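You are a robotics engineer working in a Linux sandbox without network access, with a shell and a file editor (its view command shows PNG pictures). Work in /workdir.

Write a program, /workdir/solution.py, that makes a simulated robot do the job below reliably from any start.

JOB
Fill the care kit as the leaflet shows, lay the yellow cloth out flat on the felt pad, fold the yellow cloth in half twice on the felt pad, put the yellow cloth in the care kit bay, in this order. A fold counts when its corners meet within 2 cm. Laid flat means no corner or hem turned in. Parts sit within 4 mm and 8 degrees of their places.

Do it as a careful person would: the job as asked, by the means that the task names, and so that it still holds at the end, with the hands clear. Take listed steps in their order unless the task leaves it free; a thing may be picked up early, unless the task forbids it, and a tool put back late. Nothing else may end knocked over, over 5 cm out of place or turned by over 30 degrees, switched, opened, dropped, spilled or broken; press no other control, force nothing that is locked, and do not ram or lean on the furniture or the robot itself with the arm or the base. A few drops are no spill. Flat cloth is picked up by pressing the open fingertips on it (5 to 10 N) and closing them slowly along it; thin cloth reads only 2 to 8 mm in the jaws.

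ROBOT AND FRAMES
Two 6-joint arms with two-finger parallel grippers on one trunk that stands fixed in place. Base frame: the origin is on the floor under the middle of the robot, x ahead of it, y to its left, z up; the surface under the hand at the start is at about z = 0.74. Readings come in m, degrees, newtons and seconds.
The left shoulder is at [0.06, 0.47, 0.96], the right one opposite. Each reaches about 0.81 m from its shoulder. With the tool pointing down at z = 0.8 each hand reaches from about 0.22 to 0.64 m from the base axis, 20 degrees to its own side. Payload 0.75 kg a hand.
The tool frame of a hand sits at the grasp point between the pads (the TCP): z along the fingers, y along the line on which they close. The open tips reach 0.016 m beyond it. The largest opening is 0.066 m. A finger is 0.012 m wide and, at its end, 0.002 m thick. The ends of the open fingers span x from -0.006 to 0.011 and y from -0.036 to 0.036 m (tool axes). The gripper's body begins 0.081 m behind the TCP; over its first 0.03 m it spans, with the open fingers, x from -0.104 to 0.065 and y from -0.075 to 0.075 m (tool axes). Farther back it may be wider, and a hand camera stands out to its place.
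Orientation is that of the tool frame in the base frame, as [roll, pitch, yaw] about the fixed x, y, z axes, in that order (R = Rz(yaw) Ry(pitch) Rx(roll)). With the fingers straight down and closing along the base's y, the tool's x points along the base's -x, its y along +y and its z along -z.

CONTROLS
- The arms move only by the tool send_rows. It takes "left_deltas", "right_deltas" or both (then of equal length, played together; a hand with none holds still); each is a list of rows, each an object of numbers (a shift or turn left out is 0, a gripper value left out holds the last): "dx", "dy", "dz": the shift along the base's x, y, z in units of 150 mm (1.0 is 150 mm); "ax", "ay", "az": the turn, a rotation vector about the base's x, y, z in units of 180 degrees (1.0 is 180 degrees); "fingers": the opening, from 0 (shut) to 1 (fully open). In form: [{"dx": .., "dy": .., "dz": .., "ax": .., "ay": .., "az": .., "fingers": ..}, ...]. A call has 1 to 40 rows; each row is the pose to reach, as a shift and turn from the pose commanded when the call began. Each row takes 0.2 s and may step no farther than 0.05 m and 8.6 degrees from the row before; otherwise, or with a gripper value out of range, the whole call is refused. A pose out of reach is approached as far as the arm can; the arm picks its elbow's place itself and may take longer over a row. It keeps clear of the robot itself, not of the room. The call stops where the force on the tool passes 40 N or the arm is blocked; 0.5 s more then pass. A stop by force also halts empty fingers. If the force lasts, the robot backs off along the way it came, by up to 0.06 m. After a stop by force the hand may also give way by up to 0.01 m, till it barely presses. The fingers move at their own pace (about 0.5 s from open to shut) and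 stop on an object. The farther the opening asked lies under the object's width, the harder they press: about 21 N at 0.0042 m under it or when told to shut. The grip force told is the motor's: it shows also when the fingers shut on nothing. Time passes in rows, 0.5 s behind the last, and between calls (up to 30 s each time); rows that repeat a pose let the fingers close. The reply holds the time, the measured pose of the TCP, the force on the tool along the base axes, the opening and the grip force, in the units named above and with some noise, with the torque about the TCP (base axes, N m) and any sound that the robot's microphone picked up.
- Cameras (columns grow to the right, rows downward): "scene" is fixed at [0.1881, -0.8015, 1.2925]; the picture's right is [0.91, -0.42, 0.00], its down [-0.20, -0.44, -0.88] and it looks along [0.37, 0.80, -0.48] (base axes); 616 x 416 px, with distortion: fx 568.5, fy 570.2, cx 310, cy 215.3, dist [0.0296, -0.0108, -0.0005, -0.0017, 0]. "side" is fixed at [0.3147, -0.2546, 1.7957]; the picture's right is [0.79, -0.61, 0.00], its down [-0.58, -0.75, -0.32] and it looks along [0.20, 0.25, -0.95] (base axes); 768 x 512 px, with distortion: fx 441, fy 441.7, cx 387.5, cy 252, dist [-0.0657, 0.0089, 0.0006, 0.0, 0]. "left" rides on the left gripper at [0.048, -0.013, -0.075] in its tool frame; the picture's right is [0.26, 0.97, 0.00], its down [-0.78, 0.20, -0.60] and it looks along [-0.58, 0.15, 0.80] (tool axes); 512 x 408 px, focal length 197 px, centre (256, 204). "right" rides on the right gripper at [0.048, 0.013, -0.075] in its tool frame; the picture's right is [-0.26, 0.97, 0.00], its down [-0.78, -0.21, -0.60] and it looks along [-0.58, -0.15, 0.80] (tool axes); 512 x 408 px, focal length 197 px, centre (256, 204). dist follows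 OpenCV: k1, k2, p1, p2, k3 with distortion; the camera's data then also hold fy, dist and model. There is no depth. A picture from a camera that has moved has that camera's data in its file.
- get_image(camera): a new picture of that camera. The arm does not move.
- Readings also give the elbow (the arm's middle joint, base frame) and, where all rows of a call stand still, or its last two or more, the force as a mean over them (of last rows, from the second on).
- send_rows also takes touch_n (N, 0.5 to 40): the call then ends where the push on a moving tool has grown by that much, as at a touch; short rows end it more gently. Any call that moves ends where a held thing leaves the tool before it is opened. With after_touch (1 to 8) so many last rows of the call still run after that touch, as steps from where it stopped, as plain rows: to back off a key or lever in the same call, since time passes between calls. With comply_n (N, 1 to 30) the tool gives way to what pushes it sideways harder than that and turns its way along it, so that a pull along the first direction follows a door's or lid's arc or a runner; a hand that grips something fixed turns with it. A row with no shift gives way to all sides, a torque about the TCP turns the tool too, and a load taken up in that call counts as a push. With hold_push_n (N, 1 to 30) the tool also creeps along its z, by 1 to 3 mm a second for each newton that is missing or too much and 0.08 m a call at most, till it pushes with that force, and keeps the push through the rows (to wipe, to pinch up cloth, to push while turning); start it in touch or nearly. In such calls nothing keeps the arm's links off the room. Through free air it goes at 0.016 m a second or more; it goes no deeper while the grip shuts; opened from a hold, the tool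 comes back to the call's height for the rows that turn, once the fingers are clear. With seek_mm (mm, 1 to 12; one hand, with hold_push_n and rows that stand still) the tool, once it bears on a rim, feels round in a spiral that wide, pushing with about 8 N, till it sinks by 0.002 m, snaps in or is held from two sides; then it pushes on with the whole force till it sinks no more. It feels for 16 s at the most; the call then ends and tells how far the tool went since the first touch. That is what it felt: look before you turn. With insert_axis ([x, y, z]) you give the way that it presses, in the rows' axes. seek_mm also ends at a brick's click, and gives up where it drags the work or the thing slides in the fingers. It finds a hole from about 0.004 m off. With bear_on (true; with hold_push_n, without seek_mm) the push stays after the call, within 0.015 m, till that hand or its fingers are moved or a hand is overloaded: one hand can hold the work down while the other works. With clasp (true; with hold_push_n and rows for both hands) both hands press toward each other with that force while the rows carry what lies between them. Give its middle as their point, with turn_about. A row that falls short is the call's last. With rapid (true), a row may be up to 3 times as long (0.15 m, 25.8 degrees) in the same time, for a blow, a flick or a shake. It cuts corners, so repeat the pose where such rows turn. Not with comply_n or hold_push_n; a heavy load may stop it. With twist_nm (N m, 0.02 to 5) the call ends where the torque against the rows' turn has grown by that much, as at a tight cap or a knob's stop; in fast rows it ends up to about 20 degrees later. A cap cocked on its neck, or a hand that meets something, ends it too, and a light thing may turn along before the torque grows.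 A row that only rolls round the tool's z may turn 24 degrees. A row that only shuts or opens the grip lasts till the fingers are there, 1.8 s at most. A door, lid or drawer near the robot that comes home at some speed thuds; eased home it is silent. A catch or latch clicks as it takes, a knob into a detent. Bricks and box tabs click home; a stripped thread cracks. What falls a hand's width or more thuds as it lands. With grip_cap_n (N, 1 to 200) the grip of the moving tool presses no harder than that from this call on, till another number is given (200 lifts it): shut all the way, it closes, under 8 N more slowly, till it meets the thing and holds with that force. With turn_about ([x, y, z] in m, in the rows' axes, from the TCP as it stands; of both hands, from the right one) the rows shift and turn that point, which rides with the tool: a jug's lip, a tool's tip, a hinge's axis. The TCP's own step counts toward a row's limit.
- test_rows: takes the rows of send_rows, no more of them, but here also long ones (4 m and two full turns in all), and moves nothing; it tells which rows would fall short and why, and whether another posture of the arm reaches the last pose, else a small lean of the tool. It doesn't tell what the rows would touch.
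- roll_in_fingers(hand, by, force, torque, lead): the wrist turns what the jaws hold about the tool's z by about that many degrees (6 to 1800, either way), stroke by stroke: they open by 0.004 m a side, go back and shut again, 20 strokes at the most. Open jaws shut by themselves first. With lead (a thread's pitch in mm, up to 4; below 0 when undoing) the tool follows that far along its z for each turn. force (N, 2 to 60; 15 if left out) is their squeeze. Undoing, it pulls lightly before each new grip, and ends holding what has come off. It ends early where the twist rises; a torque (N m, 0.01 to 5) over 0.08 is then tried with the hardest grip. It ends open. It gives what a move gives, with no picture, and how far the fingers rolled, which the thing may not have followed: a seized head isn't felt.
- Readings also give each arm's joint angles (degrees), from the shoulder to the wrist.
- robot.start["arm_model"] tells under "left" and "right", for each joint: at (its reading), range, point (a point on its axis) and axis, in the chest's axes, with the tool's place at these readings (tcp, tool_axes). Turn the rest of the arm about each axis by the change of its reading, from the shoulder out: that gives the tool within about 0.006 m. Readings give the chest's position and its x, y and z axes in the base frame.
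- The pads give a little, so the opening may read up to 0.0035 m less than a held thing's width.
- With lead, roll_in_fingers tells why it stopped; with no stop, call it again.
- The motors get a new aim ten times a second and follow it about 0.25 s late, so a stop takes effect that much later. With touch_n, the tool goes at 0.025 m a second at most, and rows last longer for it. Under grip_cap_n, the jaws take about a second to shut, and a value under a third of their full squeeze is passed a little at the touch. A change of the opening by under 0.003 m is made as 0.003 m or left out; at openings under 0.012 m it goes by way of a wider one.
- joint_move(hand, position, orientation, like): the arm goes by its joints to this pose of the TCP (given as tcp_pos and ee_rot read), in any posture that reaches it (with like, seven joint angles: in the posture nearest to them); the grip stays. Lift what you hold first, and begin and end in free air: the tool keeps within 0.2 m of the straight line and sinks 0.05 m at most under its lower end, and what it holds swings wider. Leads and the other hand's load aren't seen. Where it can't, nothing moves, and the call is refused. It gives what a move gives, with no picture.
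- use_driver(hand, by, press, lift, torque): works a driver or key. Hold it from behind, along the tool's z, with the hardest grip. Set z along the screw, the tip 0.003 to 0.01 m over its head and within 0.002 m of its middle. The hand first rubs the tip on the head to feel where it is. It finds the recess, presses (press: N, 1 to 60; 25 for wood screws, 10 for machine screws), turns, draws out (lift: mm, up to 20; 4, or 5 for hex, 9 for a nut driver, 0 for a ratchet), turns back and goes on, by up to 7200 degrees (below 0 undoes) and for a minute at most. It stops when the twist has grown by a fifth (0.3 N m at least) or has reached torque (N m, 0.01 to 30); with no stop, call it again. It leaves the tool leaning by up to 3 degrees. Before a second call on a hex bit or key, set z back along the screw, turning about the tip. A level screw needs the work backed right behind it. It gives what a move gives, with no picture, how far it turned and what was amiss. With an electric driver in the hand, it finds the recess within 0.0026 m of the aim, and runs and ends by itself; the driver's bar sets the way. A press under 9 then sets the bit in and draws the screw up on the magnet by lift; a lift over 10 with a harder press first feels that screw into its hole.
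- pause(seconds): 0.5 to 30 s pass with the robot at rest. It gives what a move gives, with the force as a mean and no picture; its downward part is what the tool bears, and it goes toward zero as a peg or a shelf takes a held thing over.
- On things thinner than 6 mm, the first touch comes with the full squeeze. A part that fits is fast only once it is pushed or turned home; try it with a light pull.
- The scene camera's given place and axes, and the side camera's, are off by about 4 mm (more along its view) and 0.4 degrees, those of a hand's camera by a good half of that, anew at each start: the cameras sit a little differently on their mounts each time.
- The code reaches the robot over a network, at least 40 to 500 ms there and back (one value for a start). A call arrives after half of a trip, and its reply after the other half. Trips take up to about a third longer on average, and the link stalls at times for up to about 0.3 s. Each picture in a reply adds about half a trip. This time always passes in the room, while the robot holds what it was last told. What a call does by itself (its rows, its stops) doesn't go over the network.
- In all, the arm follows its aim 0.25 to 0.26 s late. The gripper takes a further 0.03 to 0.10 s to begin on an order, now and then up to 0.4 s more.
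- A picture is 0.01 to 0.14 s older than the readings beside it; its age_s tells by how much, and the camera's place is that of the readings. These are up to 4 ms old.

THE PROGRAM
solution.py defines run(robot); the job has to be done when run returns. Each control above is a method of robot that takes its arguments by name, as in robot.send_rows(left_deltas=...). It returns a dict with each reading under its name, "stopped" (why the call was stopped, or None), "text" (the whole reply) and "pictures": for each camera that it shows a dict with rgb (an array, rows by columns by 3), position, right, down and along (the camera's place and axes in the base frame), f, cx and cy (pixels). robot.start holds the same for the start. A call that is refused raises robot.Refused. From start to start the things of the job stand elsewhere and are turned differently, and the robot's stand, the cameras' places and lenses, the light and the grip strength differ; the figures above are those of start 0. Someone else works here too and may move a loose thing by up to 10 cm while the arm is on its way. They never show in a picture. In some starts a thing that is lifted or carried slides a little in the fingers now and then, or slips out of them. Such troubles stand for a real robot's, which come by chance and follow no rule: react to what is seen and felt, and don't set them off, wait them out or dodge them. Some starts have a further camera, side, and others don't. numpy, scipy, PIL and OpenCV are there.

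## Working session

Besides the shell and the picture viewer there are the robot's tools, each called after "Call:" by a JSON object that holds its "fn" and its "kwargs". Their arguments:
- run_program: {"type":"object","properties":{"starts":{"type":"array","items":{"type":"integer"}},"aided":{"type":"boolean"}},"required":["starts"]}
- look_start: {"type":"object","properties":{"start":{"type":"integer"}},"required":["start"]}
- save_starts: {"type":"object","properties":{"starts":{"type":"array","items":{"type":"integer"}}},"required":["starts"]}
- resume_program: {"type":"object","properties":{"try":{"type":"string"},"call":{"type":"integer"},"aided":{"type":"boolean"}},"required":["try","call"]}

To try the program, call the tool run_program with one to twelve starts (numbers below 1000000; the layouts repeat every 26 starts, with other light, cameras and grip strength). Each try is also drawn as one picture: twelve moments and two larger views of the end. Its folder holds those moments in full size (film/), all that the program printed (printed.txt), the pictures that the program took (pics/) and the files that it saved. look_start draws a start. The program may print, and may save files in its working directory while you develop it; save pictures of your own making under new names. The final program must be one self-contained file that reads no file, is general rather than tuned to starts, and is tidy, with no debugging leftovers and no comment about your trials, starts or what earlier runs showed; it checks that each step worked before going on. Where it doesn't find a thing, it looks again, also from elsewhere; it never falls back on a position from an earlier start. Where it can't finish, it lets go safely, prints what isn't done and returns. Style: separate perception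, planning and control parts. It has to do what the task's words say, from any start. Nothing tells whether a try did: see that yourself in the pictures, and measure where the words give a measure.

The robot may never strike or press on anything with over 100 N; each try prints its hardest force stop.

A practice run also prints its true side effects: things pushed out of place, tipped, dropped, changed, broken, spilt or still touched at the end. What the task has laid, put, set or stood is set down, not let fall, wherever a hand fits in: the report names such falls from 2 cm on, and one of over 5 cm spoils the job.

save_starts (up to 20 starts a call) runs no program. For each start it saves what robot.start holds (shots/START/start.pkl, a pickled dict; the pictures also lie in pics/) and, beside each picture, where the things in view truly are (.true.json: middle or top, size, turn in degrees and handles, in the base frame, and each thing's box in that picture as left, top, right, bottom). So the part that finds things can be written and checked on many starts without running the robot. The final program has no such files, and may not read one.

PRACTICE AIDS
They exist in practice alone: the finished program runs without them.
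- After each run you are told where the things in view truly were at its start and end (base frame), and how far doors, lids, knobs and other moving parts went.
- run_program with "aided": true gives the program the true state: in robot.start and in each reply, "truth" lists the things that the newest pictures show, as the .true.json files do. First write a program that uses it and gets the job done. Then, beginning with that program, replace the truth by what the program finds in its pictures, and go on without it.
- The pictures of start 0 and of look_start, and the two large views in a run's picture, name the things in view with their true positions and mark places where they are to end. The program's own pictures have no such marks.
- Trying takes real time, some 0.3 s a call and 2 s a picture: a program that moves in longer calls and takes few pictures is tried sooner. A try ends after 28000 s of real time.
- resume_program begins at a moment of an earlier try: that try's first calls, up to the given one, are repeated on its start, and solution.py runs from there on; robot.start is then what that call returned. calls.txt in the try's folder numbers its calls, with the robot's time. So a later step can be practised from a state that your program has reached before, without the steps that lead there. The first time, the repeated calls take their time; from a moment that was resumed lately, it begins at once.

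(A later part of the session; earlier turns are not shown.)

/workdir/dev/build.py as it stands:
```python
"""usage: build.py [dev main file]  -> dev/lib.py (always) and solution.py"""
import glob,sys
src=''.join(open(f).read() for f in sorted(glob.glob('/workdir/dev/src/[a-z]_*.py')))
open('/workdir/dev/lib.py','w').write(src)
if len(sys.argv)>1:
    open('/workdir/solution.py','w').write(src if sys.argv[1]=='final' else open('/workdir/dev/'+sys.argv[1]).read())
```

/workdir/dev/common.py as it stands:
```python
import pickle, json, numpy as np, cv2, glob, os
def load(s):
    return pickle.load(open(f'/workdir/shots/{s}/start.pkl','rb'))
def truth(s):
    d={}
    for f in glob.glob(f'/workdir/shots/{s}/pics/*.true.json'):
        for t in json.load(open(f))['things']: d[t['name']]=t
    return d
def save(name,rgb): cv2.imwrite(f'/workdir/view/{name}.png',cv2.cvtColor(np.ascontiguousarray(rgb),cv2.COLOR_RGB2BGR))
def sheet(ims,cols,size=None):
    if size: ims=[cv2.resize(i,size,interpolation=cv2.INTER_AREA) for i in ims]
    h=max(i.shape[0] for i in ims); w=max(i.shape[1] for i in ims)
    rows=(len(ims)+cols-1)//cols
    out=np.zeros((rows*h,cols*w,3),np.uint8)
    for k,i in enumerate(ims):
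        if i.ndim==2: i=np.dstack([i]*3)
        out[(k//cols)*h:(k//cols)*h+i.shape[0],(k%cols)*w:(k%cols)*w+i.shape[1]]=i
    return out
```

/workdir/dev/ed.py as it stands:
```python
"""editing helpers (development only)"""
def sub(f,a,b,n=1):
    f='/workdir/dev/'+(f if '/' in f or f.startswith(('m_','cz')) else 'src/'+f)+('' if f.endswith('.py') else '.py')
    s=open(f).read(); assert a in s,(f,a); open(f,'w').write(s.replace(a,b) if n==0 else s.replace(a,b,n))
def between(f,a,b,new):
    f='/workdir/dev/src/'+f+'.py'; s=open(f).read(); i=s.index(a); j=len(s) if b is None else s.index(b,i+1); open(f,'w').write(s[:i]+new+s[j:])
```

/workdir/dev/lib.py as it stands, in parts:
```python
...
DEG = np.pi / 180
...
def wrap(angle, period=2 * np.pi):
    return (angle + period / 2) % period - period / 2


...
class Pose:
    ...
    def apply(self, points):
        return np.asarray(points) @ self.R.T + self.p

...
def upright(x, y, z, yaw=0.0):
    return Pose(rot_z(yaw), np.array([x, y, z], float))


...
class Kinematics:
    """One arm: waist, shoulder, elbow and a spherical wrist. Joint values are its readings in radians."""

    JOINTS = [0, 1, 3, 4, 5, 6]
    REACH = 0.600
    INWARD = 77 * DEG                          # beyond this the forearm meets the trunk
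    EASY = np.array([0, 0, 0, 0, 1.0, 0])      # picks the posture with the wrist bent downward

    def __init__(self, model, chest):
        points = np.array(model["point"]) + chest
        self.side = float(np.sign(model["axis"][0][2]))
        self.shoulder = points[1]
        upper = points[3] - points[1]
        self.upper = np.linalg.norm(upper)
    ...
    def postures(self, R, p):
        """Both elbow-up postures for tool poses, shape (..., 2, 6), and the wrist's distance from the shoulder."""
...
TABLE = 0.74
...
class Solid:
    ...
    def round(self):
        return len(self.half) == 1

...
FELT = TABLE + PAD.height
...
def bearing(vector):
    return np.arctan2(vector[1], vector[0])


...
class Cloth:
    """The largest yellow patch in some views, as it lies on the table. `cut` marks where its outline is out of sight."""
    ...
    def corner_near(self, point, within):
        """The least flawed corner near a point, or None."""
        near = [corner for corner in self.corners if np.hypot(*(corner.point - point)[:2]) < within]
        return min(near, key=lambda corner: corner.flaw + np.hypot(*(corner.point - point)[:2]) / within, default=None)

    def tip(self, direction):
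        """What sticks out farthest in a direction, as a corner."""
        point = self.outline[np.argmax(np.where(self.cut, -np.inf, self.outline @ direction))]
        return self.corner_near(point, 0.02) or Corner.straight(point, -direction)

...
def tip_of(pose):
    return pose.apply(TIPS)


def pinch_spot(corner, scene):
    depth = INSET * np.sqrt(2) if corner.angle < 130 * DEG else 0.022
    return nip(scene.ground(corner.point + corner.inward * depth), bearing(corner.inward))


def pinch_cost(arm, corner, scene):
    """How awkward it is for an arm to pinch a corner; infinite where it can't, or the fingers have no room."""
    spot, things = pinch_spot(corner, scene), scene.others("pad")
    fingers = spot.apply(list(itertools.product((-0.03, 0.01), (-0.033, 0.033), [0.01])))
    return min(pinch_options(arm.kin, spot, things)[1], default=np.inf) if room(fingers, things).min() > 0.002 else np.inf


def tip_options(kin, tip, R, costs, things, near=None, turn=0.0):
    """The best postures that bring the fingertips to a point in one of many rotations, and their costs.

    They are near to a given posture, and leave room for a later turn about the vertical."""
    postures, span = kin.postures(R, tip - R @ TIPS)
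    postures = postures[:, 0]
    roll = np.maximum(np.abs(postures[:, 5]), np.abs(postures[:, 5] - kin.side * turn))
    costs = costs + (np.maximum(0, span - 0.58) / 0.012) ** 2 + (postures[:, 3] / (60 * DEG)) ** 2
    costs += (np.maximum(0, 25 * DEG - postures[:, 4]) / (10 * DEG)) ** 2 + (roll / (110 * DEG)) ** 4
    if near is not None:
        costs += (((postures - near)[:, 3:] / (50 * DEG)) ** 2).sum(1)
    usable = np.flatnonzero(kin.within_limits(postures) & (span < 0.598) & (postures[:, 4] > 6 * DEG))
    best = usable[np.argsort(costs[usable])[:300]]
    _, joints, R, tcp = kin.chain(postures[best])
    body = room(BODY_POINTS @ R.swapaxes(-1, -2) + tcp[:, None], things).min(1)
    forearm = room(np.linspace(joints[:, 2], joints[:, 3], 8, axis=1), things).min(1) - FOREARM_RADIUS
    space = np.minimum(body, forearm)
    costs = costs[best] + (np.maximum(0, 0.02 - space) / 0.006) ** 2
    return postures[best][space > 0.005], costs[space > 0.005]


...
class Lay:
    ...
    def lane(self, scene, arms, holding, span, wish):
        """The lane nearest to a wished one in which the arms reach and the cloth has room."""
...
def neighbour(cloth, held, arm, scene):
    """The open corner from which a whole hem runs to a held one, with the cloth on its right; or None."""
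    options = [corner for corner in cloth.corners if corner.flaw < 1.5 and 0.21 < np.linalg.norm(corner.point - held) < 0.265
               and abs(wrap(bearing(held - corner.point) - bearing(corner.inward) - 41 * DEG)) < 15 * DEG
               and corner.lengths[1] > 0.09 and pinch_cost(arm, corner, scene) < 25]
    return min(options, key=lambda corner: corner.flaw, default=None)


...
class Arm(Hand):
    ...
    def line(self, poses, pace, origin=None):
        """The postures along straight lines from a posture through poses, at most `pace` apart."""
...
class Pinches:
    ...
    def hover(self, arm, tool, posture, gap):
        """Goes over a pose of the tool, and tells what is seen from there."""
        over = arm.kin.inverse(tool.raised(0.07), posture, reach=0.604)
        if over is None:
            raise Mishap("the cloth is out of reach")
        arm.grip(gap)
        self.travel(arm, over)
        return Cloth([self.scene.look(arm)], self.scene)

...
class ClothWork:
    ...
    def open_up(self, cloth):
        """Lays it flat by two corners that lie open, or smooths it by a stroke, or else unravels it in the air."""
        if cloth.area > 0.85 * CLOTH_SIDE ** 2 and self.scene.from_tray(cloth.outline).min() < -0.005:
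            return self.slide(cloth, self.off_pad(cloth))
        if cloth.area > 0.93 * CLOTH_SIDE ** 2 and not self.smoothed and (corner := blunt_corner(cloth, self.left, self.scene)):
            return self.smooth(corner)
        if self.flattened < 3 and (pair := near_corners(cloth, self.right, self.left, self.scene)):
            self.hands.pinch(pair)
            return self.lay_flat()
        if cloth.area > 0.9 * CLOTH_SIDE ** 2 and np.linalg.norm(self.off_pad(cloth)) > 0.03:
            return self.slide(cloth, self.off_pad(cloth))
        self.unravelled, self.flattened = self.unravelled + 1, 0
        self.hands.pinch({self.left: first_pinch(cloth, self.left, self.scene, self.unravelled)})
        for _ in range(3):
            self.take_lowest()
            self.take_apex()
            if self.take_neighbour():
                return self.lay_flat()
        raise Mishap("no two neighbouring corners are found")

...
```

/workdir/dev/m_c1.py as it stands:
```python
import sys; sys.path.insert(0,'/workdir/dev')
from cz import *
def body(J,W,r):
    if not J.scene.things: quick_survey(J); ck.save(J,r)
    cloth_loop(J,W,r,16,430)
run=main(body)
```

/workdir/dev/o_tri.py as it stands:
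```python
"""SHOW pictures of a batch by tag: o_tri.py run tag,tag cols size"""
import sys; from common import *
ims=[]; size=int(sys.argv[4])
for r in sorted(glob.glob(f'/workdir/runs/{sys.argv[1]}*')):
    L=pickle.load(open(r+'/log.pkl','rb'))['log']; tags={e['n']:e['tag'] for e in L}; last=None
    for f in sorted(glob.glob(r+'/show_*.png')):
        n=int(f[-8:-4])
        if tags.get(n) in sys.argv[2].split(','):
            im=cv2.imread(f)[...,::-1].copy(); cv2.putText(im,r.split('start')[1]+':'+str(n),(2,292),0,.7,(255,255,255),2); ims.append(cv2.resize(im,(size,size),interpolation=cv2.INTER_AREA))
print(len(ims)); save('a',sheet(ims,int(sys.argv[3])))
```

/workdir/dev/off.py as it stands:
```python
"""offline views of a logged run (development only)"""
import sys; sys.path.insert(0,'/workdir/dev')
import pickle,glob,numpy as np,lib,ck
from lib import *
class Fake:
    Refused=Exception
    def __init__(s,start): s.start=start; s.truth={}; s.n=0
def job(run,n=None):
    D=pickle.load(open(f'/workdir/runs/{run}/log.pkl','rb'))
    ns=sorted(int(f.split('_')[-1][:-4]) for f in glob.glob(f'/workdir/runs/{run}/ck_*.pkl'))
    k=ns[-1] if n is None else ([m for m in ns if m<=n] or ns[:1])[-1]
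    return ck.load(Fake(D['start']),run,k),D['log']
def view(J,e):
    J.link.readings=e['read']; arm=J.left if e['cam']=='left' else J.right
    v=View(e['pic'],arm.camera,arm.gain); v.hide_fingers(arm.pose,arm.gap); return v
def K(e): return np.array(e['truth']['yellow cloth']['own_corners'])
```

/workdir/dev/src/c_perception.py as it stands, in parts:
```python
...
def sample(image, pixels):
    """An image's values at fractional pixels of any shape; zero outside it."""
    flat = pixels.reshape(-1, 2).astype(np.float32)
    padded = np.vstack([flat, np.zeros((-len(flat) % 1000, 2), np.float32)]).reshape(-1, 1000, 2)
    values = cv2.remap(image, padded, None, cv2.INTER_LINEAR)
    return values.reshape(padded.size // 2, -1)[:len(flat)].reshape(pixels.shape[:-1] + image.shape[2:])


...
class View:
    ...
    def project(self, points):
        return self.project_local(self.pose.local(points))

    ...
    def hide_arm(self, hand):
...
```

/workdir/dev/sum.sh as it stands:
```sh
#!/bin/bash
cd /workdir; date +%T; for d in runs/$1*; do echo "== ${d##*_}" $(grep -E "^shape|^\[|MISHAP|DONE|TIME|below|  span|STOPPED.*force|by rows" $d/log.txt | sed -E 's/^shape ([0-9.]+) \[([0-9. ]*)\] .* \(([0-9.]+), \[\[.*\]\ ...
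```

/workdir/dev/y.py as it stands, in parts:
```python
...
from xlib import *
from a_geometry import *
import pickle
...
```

```bash
cd /workdir; dev/sum.sh 101 70; python dev/o_tri.py 101 take_lowest 10 190
```

```text
06:11:10
== start0 <0.2 40,89,181> 38:lo 51:apex .291 73:nb .196 MISHAP the cloth is out of reach 87:put_down <0.68 150,253,340> 101:lo 114:apex .297 143:nb .312 156:lo 169:apex .306 190:nb .2 203:lo MISHAP the cloth is out of reach 209:put_down <0.26 52,133,185> 225:lo MISHAP the cloth is out of reach 230:put_down <0.2 63,94,211> 245:lo MISHAP the cloth is out of reach 250:put_down TIME (0.28,[115,129,138,145,167,261])
== start1 <0.2 40,89,181> 36:lo 55:apex .305 77:nb .201 91:lo 105:apex .308 124:nb .221 MISHAP the cloth is out of reach 137:put_down <0.95 255,264,381> 144:slide <0.99 262,271,385> 156:smooth <0.97 255,265,381> 188:flat .205 <0.98 266,267,385> 205:slide <0.98 267,268,383> 216:smooth <0.96 258,263,378> 246:flat .205 TIME (0.98,[267,268,272,272,379,384])
== start10 <0.2 40,89,181> 37:lo 49:apex .29 71:nb .193 84:lo 98:apex .307 118:nb .203 132:lo 145:apex .313 166:nb .226 MISHAP the cloth is out of reach 179:put_down <0.77 193,238,358> 193:lo 206:apex .282 228:nb .201 MISHAP the cloth is out of reach 241:put_down TIME (0.73,[177,234,259,265,301,352])
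== start13 <0.2 40,89,181> 36:lo 48:apex .267 70:nb .195 MISHAP the cloth is out of reach 83:put_down <0.79 216,220,336> 97:lo MISHAP the cloth is out of reach 102:put_down <0.3 71,73,174> 119:lo MISHAP the cloth is out of reach 124:put_down <0.2 44,58,99> 139:lo MISHAP the cloth is out of reach 144:put_down <0.27 62,68,175> 159:lo MISHAP the cloth is out of reach 164:put_down <0.32 28,33,181> 180:lo MISHAP the cloth is out of reach 185:put_down <0.25 31,60,184> 200:lo MISHAP the cloth is out of reach 205:put_down <0.22 30,62,152> 227:lo MISHAP the cloth is out of reach 232:put_down TIME (0.3,[48,80,176,197,222,228])
== start16 <0.2 40,89,181> 37:lo 50:apex .274 71:nb .202 MISHAP the cloth is out of reach 84:put_down <0.68 122,244,342> 98:lo MISHAP the cloth is out of reach 103:put_down <0.32 66,86,217> 119:lo MISHAP the cloth is out of reach 124:put_down <0.31 18,48,171> 140:lo 154:apex .248 175:nb .157 187:lo 201:apex .304 229:nb .213 243:lo 256:apex .296 278:nb .189 MISHAP no two nbing corners are found 291:put_down TIME (0.66,[156,199,223,246,249,329])
== start2 <0.2 40,89,181> 36:lo 48:apex .271 68:nb .195 MISHAP the cloth is out of reach 80:put_down <0.71 204,252,367> 94:lo 106:apex .219 125:nb .28 146:flat .204 <0.95 214,233,377> 162:smooth MISHAP the corner is no longer where it was 173:put_down <0.94 215,225,377> 191:flat .2 <0.97 239,246,377> 208:smooth <0.95 237,238,373> 237:flat .199 TIME (0.94,[227,236,262,270,323,376])
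== start3 <0.2 40,89,181> 36:lo 49:apex .274 70:nb .308 85:lo MISHAP the cloth is out of reach 105:put_down <0.38 39,124,325> 121:lo MISHAP the cloth is out of reach 127:put_down <0.23 24,96,167> 142:lo MISHAP the cloth is out of reach 147:put_down <0.46 59,125,315> 163:lo MISHAP the cloth is out of reach 168:put_down <0.28 76,91,276> 183:lo MISHAP the cloth is out of reach 188:put_down <0.31 66,67,230> 203:lo MISHAP the cloth is out of reach 208:put_down TIME (0.29,[35,68,82,92,138,167])
== start4 <0.2 40,89,181> 37:lo 49:apex .313 71:nb .313 83:lo 96:apex .315 116:nb .223 130:lo 143:apex .315 162:nb .213 MISHAP the cloth is out of reach 175:put_down <0.84 174,232,340> MISHAP the cloth is out of reach 184:put_down <0.84 174,232,340> MISHAP the cloth is out of reach 187:put_down <0.84 174,232,340> MISHAP the cloth is out of reach 190:put_down <0.84 174,232,340> MISHAP the cloth is out of reach 193:put_down <0.84 174,232,340> MISHAP the cloth is out of reach 196:put_down <0.84 174,232,340> MISHAP the cloth is out of reach 199:put_down <0.84 174,232,340> MISHAP the cloth is out of reach 202:put_down <0.84 174,232,340> MISHAP the cloth is out of reach 205:put_down <0.84 174,232,340> MISHAP the cloth is out of reach 208:put_down <0.84 174,232,340> MISHAP the cloth is out of reach 211:put_down <0.84 174,232,340> MISHAP the cloth is out of reach 214:put_down <0.84 174,232,340> 225:lo 237:apex .302 258:nb .198 271:lo MISHAP the cloth is not in the fingers 285:put_down TIME (0.39,[66,132,139,192,204,322])
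== start5 <0.2 40,89,181> 36:lo MISHAP the cloth is not in the fingers 48:put_down <0.34 102,139,274> 68:lo 82:apex .303 103:nb .2 116:lo 129:apex .211 147:nb .314 168:flat .192 <0.5 29,241,341> 192:lo (right hand): the force on the tool passed its limit 207:apex .314 230:nb .181 242:lo 256:apex .317 277:nb .214 291:lo MISHAP the cloth is out of reach 297:put_down TIME (0.24,[15,74,192,197,214,214])
== start6 <0.2 40,89,181> 37:lo 49:apex .252 69:nb .242 82:lo 96:apex .291 117:nb .196 129:lo 144:apex .304 MISHAP the cloth is out of reach 155:put_down <0.5 37,236,362> 168:lo 182:apex .309 MISHAP a pose on the way is out of reach 198:put_down <0.53 85,179,340> 212:lo 226:apex .258 MISHAP a pose on the way is out of reach 242:put_down TIME (0.48,[113,127,153,215,223,259])
== start8 <0.2 40,89,181> 37:lo MISHAP the cloth is out of reach 56:put_down <0.45 45,93,216> 71:lo (right hand): the force on the tool passed its limit 86:apex .266 107:nb .168 MISHAP the cloth is out of reach 120:put_down <0.51 108,138,261> 134:lo MISHAP the cloth is out of reach 151:put_down <0.34 54,128,266> 167:lo 181:apex .281 200:nb .284 222:flat .194 <0.94 262,262,386> 239:smooth MISHAP the cloth is out of reach 239:put_down TIME (0.94,[262,262,264,270,362,386])
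== start9 <0.2 40,89,181> 36:lo MISHAP the cloth is out of reach 41:put_down <0.4 86,88,215> 58:lo MISHAP the cloth is out of reach 63:put_down <0.31 59,77,168> 80:lo 93:apex .278 115:nb .192 128:lo 150:apex .311 171:nb .185 184:lo MISHAP the cloth is out of reach 190:put_down <0.2 21,55,169> 206:lo MISHAP the cloth is out of reach 211:put_down TIME (0.2,[25,47,136,161,180,205])
61
```

View /workdir/view/a.png

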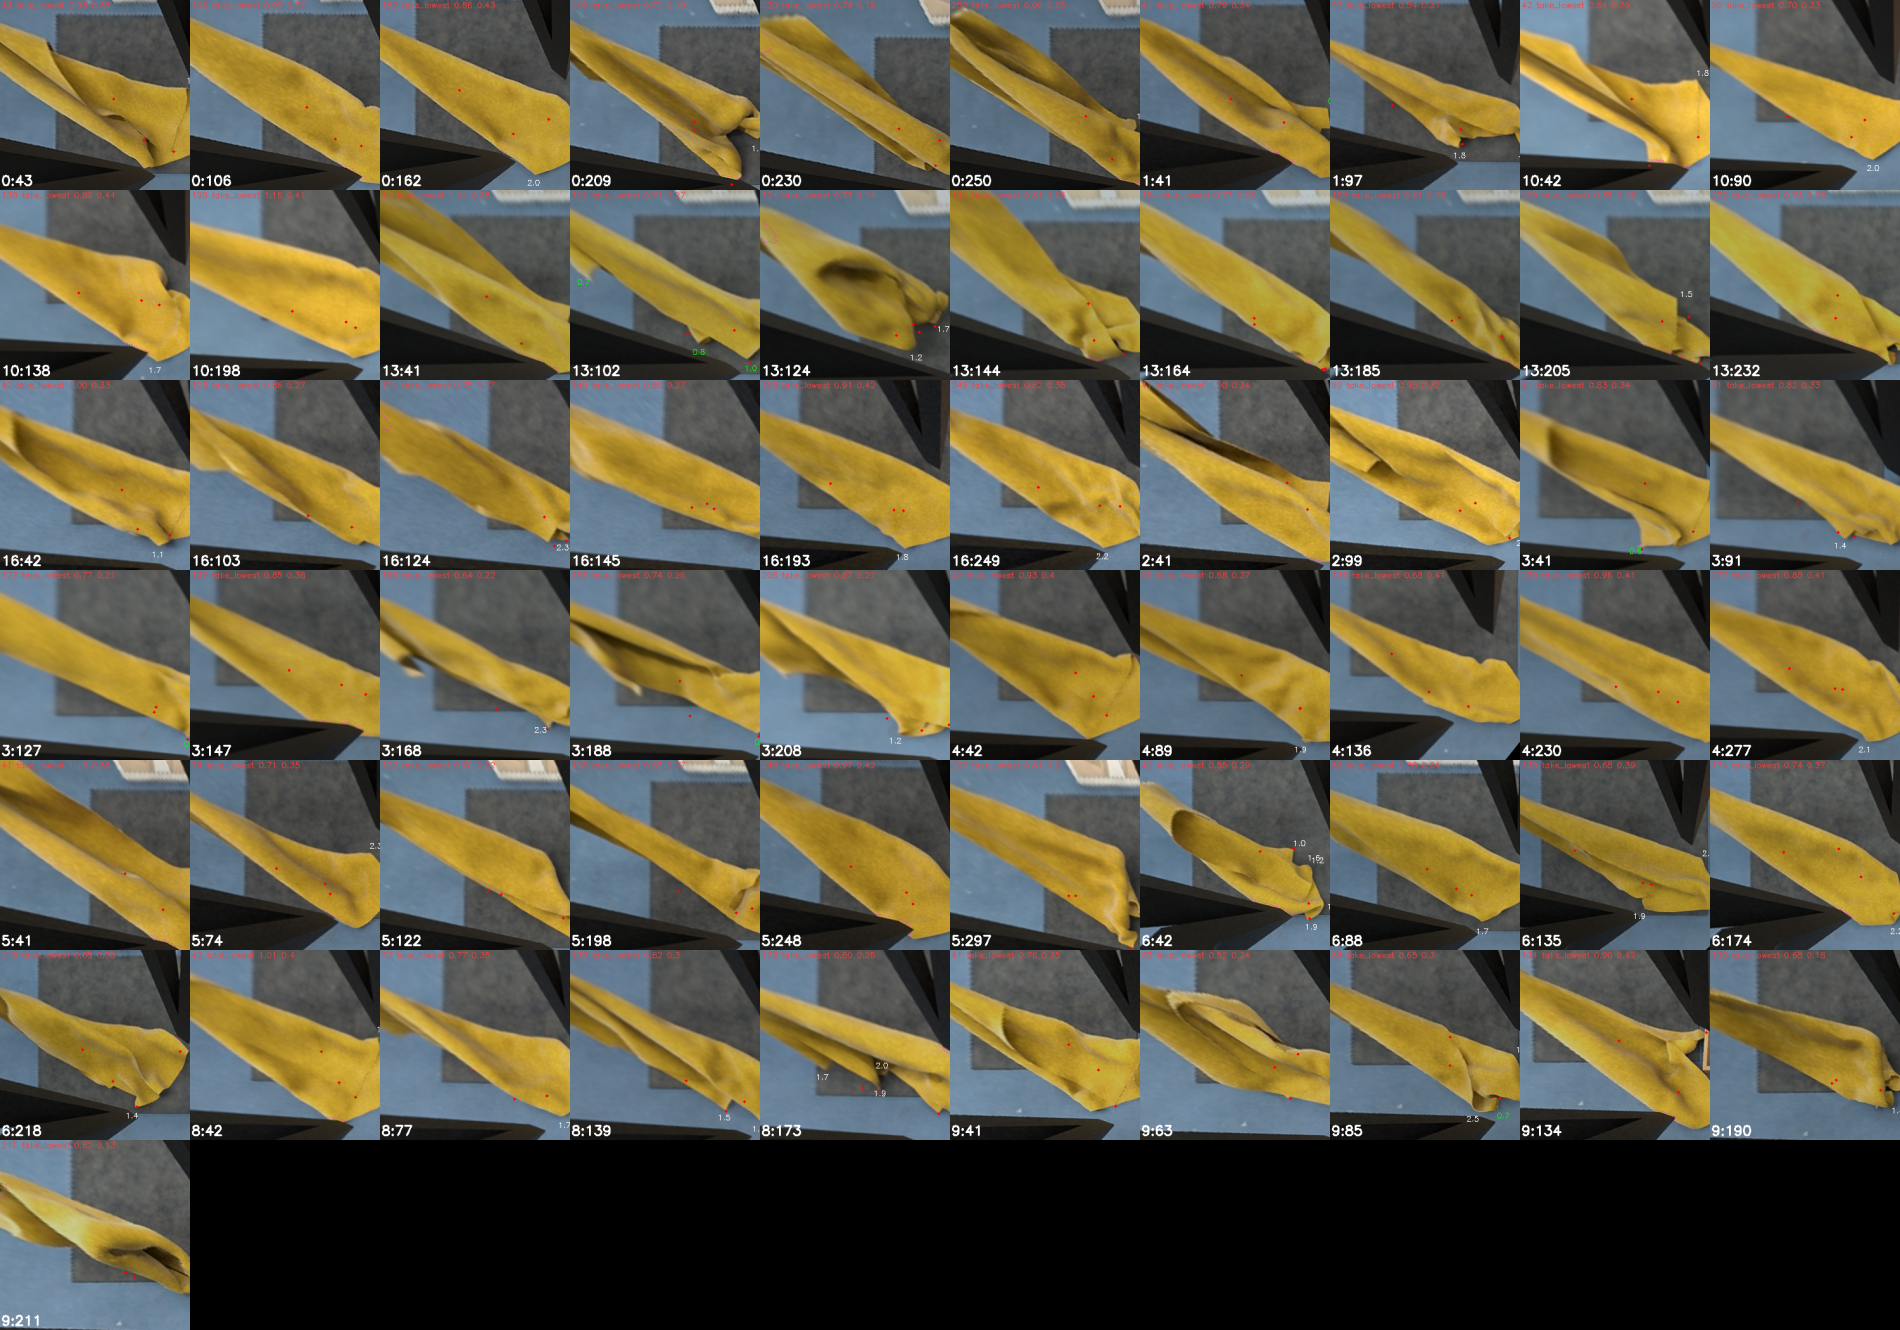

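```bash
cd /workdir; cat > dev/o_lo.py <<'E'
from off import *
from common import save,sheet
import re
lib.LOG=lambda *a:None
ims=[]
for s in (0,1,2,3,4,5,6,8,9,10,13,16):
    run=f'101_start{s}'; J,L=job(run); txt=open(f'/workdir/runs/{run}/log.txt').read()
    for m in re.finditer(r'\[(\d+)\] t=\d+ take_lowest\nlane \[ *(\S+) +(\S+) +\S+ *\] (\d+)(.*?)(?=\[\d+\] t=)',txt,re.S):
        n=int(m[1]); es=[e for e in L if e['n']>n and e['tag']=='take_lowest' and e['cam']=='right']
        if not es or es[0]['n']>n+9: continue
        e=es[0]; v=view(J,e); v.hide_arm(J.left); c=Cloth([v],J.scene); lane=upright(float(m[2]),float(m[3]),TABLE,int(m[4])*DEG)
        k=c.tip(-lane.R[:,0]); cost=pinch_cost(J.right,k,J.scene); KK=K(e)
        size,half=190,.12; mid=lane.apply([.06,0,0])
        g=np.stack(np.meshgrid(np.linspace(mid[1]+half,mid[1]-half,size),np.linspace(mid[0]+half,mid[0]-half,size)),-1)[...,::-1]; g=np.dstack([g,np.full((size,size),FELT)])
        im=np.clip(sample(v.rgb,v.project(g))*.85,0,255).astype(np.uint8).copy()
        px=lambda p:tuple(np.round([(mid[1]+half-p[1])/2/half*(size-1),(mid[0]+half-p[0])/2/half*(size-1)]).astype(int).tolist())
        for q in KK: cv2.circle(im,px(q),2,(255,0,0) if q[2]<FELT+.02 else (0,0,255),-1)
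        cv2.line(im,px(k.point),px(pinch_spot(k,J.scene).p),(0,255,0),1)
        cv2.putText(im,f"{s}:{n} c{cost:.0f} f{k.flaw:.1f} {'X' if 'MISHAP' in m[5] else ''}",(2,12),0,.42,(255,255,255),1); ims.append(im)
save('a',sheet(ims,10))
E
python dev/o_lo.py; grep -h -B4 "cloth is out of reach" runs/101_start{0,1,2,4,10,13}/log.txt | grep -E "choose|MISHAP" | cut -c1-80 | head -24
```

```text
  choose 7.9 [[73.0, 66.0, 44.0, -26.0, 50.0, 54.0]]
MISHAP the cloth is out of reach
MISHAP the cloth is out of reach
  choose 1.5 [[30.0, 53.0, 63.0, 0.0, 64.0, -16.0]]
MISHAP the cloth is out of reach
  choose 0.0 [[18.0, 41.0, 88.0, 0.0, 51.0, -42.0]]
MISHAP the cloth is out of reach
  choose 2.0 [[73.0, 66.0, 41.0, -24.0, 64.0, 73.0]]
MISHAP the cloth is out of reach
  choose 9.7 [[74.0, 66.0, 42.0, -22.0, 51.0, 48.0]]
MISHAP the cloth is out of reach
  choose 11.6 [[73.0, 66.0, 43.0, -17.0, 51.0, 40.0]]
MISHAP the cloth is out of reach
  choose 11.9 [[73.0, 66.0, 41.0, -17.0, 51.0, 41.0], [28.0, 35.0, 100.0, -3.0, 
MISHAP the cloth is out of reach
  choose 11.9 [[73.0, 66.0, 41.0, -17.0, 51.0, 40.0], [28.0, 35.0, 100.0, -3.0, 
MISHAP the cloth is out of reach
  choose 11.8 [[73.0, 66.0, 41.0, -17.0, 51.0, 40.0], [28.0, 36.0, 99.0, -3.0, 4
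MISHAP the cloth is out of reach
  choose 11.8 [[73.0, 66.0, 42.0, -17.0, 51.0, 41.0], [28.0, 35.0, 99.0, -3.0, 4
MISHAP the cloth is out of reach
  choose 11.8 [[74.0, 66.0, 41.0, -18.0, 51.0, 41.0], [28.0, 35.0, 100.0, -3.0, 
MISHAP the cloth is out of reach
  choose 11.9 [[74.0, 66.0, 41.0, -18.0, 51.0, 41.0], [28.0, 35.0, 100.0, -3.0, 
```

View /workdir/view/a.png

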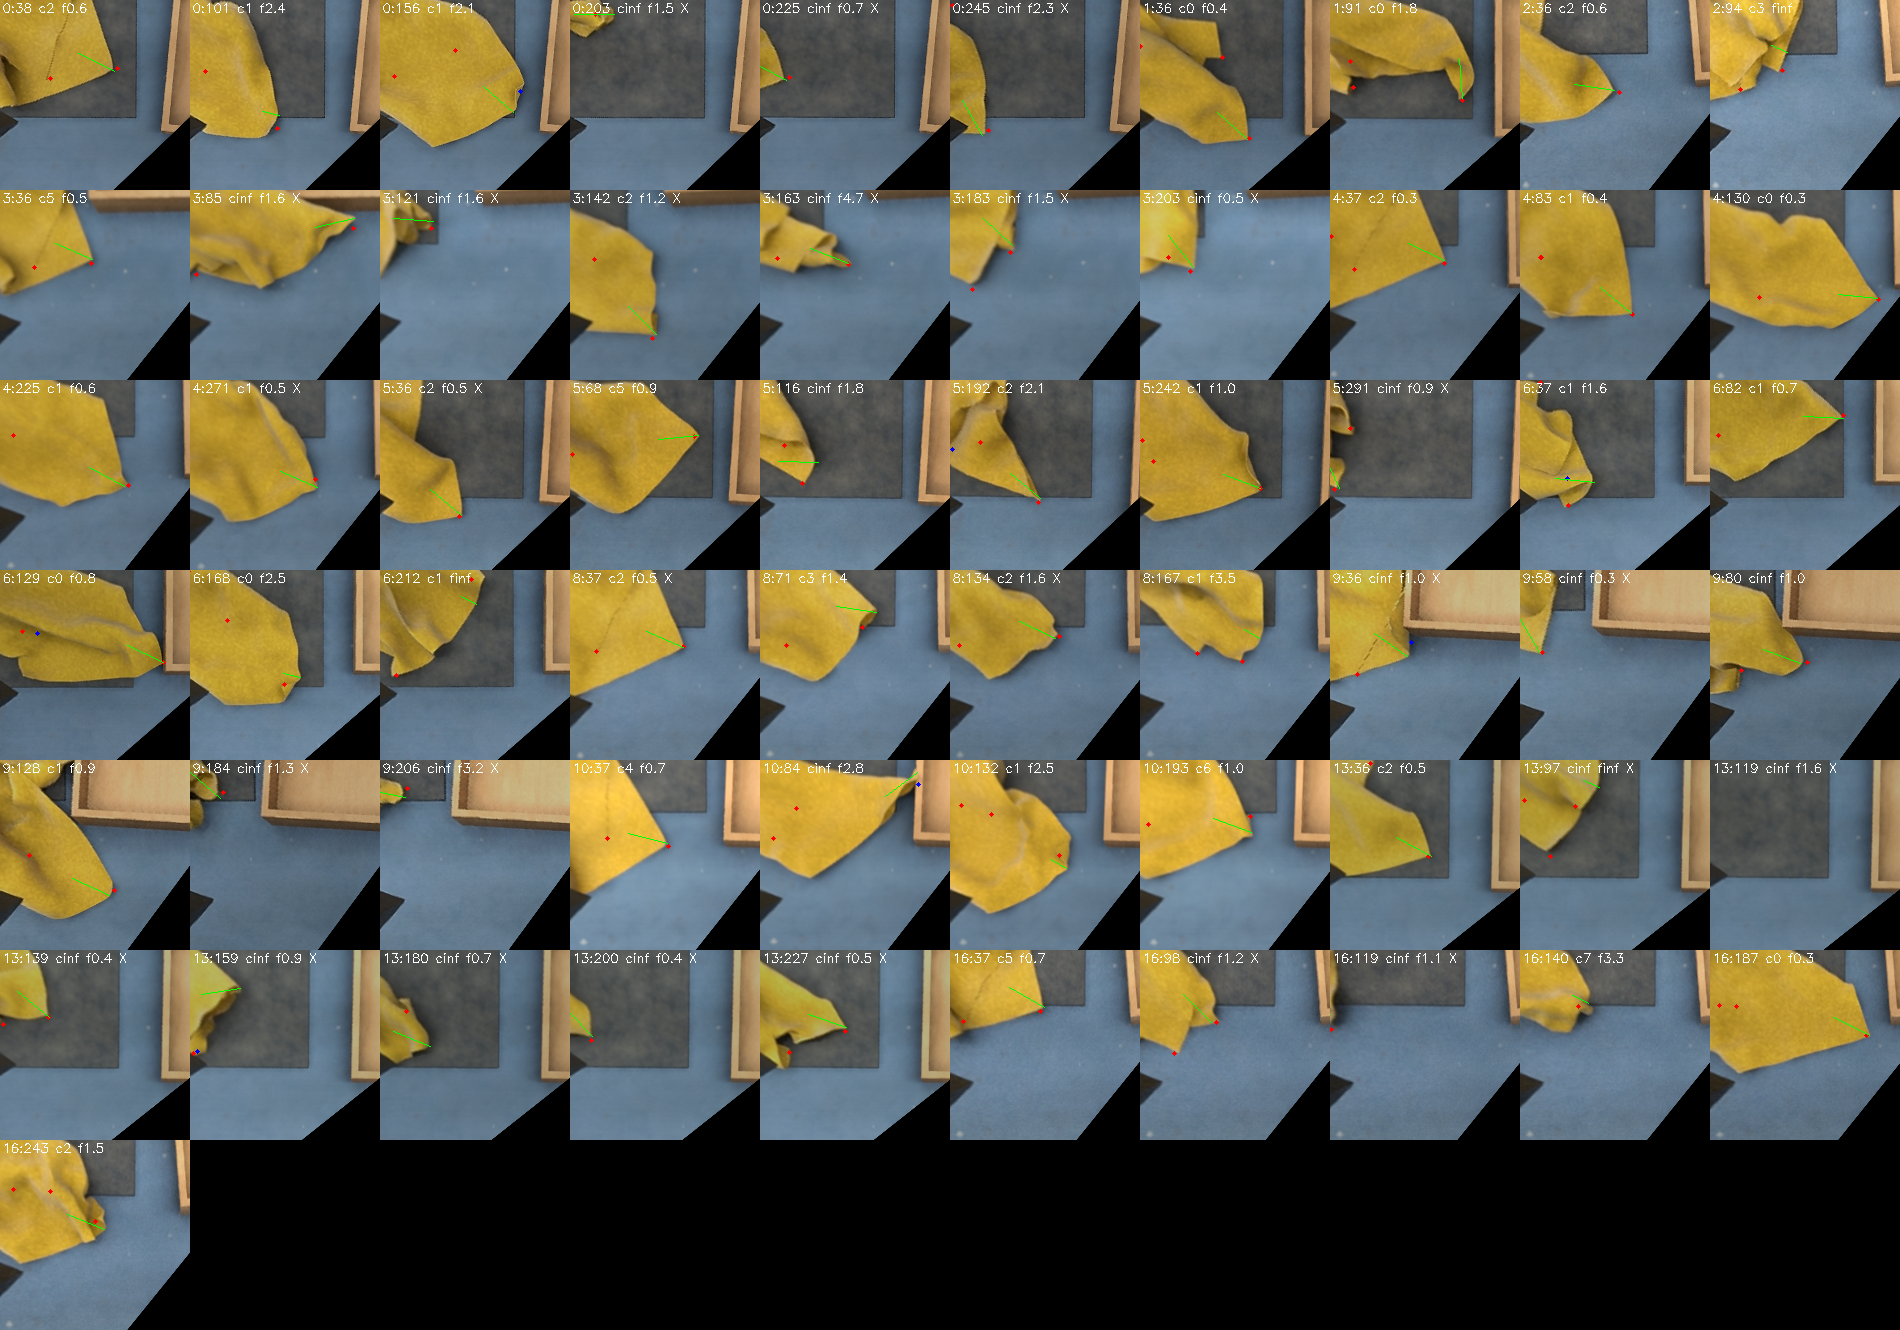

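```bash
cd /workdir; cat > dev/o_fp.py <<'E'
from off import *
from common import save,sheet
import re
lib.LOG=lambda *a:None
ims=[]
for s in (0,3,5,8,9,13,16):
    run=f'101_start{s}'; J,L=job(run); txt=open(f'/workdir/runs/{run}/log.txt').read()
    for m in re.finditer(r'\[(\d+)\] t=\d+ take_lowest\n',txt):
        n=int(m[1]); es=[e for e in L if e['n']<n and e['cam']=='left']; e=es[-1]
        if e['tag'] not in('','put_down') or (e['tag']=='' and s>3): continue
        e2=[e for e in L if e['n']>n][0]; KK=K(e2); J.link.readings=e2['read']; P=tip_of(J.left.pose)
        pinch=re.findall(r'pinch left .*',txt[:m.start()])[-1]
        v=view(J,e); tip=tip_of(J.left.pose); v0=view(J,[x for x in es if x['read']['left_finger_gap']>.06][-1]); mid=K(e).mean(0)
        size,half=230,.18
        g=np.stack(np.meshgrid(np.linspace(mid[1]+half,mid[1]-half,size),np.linspace(mid[0]+half,mid[0]-half,size)),-1)[...,::-1]; g=np.dstack([g,np.full((size,size),FELT)])
        im=np.clip(sample(v0.rgb,v0.project(g))*.85,0,255).astype(np.uint8).copy()
        px=lambda p:tuple(np.round([(mid[1]+half-p[1])/2/half*(size-1),(mid[0]+half-p[0])/2/half*(size-1)]).astype(int).tolist())
        for q in K(e): cv2.circle(im,px(q),2,(255,0,0),-1)
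        cv2.circle(im,px(tip),5,(0,255,0),1)
        cv2.putText(im,f"{s}:{n} g{pinch.split()[-1]}",(2,12),0,.42,(255,255,255),1); cv2.putText(im,str(np.sort(np.linalg.norm(KK-P,axis=1)*100).round().astype(int)),(2,26),0,.42,(255,255,255),1); ims.append(im)
save('a',sheet(ims,8))
E
python dev/o_fp.py; python dev/o_tri.py 101_start1,101_start2,101_start8 lay_flat,smooth,slide 8 230 >/dev/null 2>&1 || true; python dev/o_fp.py; cat dev/o_tri.py
```

```text
"""SHOW pictures of a batch by tag: o_tri.py run tag,tag cols size"""
import sys; from common import *
ims=[]; size=int(sys.argv[4])
for r in sorted(glob.glob(f'/workdir/runs/{sys.argv[1]}*')):
    L=pickle.load(open(r+'/log.pkl','rb'))['log']; tags={e['n']:e['tag'] for e in L}; last=None
    for f in sorted(glob.glob(r+'/show_*.png')):
        n=int(f[-8:-4])
        if tags.get(n) in sys.argv[2].split(','):
            im=cv2.imread(f)[...,::-1].copy(); cv2.putText(im,r.split('start')[1]+':'+str(n),(2,292),0,.7,(255,255,255),2); ims.append(cv2.resize(im,(size,size),interpolation=cv2.INTER_AREA))
print(len(ims)); save('a',sheet(ims,int(sys.argv[3])))
```

View /workdir/view/a.png

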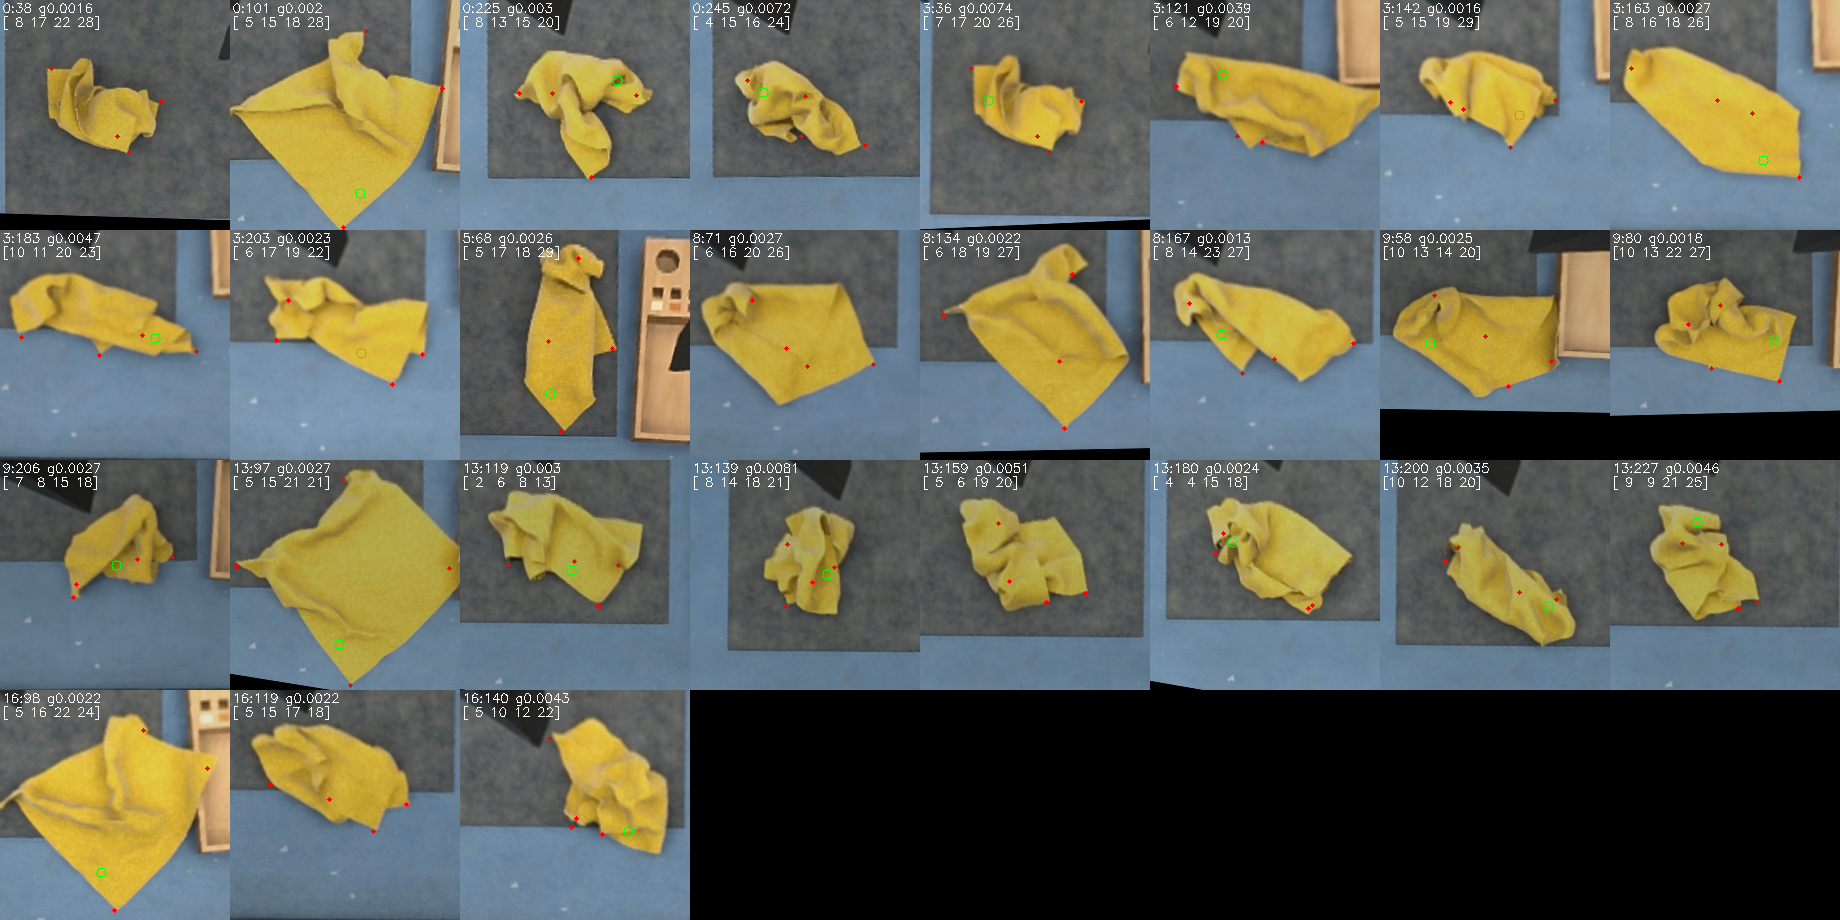

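```bash
cd /workdir/dev; cat > e1.py <<'E'
from ed import *
sub('a_geometry','INWARD = 77 * DEG ','INWARD = 78 * DEG ')
sub('d_zcloth','''(span < 0.598) & (postures[:, 4] > 6 * DEG))''','''(span < 0.598) & (postures[:, 4] > 6 * DEG) & (postures[:, 0] < 73.5 * DEG))''')
sub('e_zcloth','posture, reach=0.604)\n        if over','posture, reach=0.604, margin=DEG)\n        if over')
E
PYTHONPATH=. python e1.py; cd ..; python dev/build.py m_c1.py; cat > dev/o_nb.py <<'E'
from off import *
from common import save,sheet
import re,sys
lib.LOG=lambda *a:None
ims=[]
for run in sorted(glob.glob(f'/workdir/runs/{sys.argv[1]}_*')):
    run=run.split('/')[-1]; s=run.split('start')[1]; J,L=job(run); txt=open(f'/workdir/runs/{run}/log.txt').read()
    for a in J.arms: a.kin.limits[0,1]=78*DEG
    for m in re.finditer(r'\[(\d+)\] t=\d+ take_neighbour\n.*?span (\S+)\nlane \[ *(\S+) +(\S+) +\S+ *\] (\d+)(.*?)(?=\[\d+\] t=)',txt,re.S):
        n=int(m[1]); es=[e for e in L if e['n']>n and e['tag']=='take_neighbour' and e['cam']=='right']
        if not es or es[0]['n']>n+25: continue
        e=es[0]; v=view(J,e); v.hide_arm(J.left); c=Cloth([v],J.scene); lane=upright(float(m[3]),float(m[4]),TABLE,int(m[5])*DEG); held=tip_of(J.left.pose)
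        k=c.corner_near(lane.apply([0,.14,0]),.08); ok=neighbour(c,held,J.right,J.scene)
        size,half=210,.2; mid=lane.apply([.1,0.03,0])
        g=np.stack(np.meshgrid(np.linspace(mid[1]+half,mid[1]-half,size),np.linspace(mid[0]+half,mid[0]-half,size)),-1)[...,::-1]; g=np.dstack([g,np.full((size,size),FELT)])
        im=np.clip(sample(v.rgb,v.project(g))*.85,0,255).astype(np.uint8).copy()
        px=lambda p:tuple(np.round([(mid[1]+half-p[1])/2/half*(size-1),(mid[0]+half-p[0])/2/half*(size-1)]).astype(int).tolist())
        for q in K(e): cv2.circle(im,px(q),2,(255,0,0) if q[2]<FELT+.02 else (0,0,255),-1)
        T=lambda t,y,col=(255,255,255):cv2.putText(im,t,(2,y),0,.42,col,1)
        T(f"{s}:{n} {m[2]}",12,(0,255,0) if ok else (255,80,80))
        if k:
            cv2.line(im,px(k.point),px(pinch_spot(k,J.scene).p),(0,255,0),1); sp=pinch_spot(k,J.scene)
            T(f"c{pinch_cost(J.right,k,J.scene):.0f} f{k.flaw:.1f} d{np.linalg.norm(k.point-held):.3f} a{wrap(bearing(held-k.point)-bearing(k.inward))/DEG:.0f} l{k.lengths[1]:.2f}",26)
            T(f"{sp.p[:2].round(2)} {sp.yaw/DEG:.0f}",200)
        ims.append(im)
save('a',sheet(ims,9))
E
python dev/o_nb.py 101
```

```text
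(no output)
```

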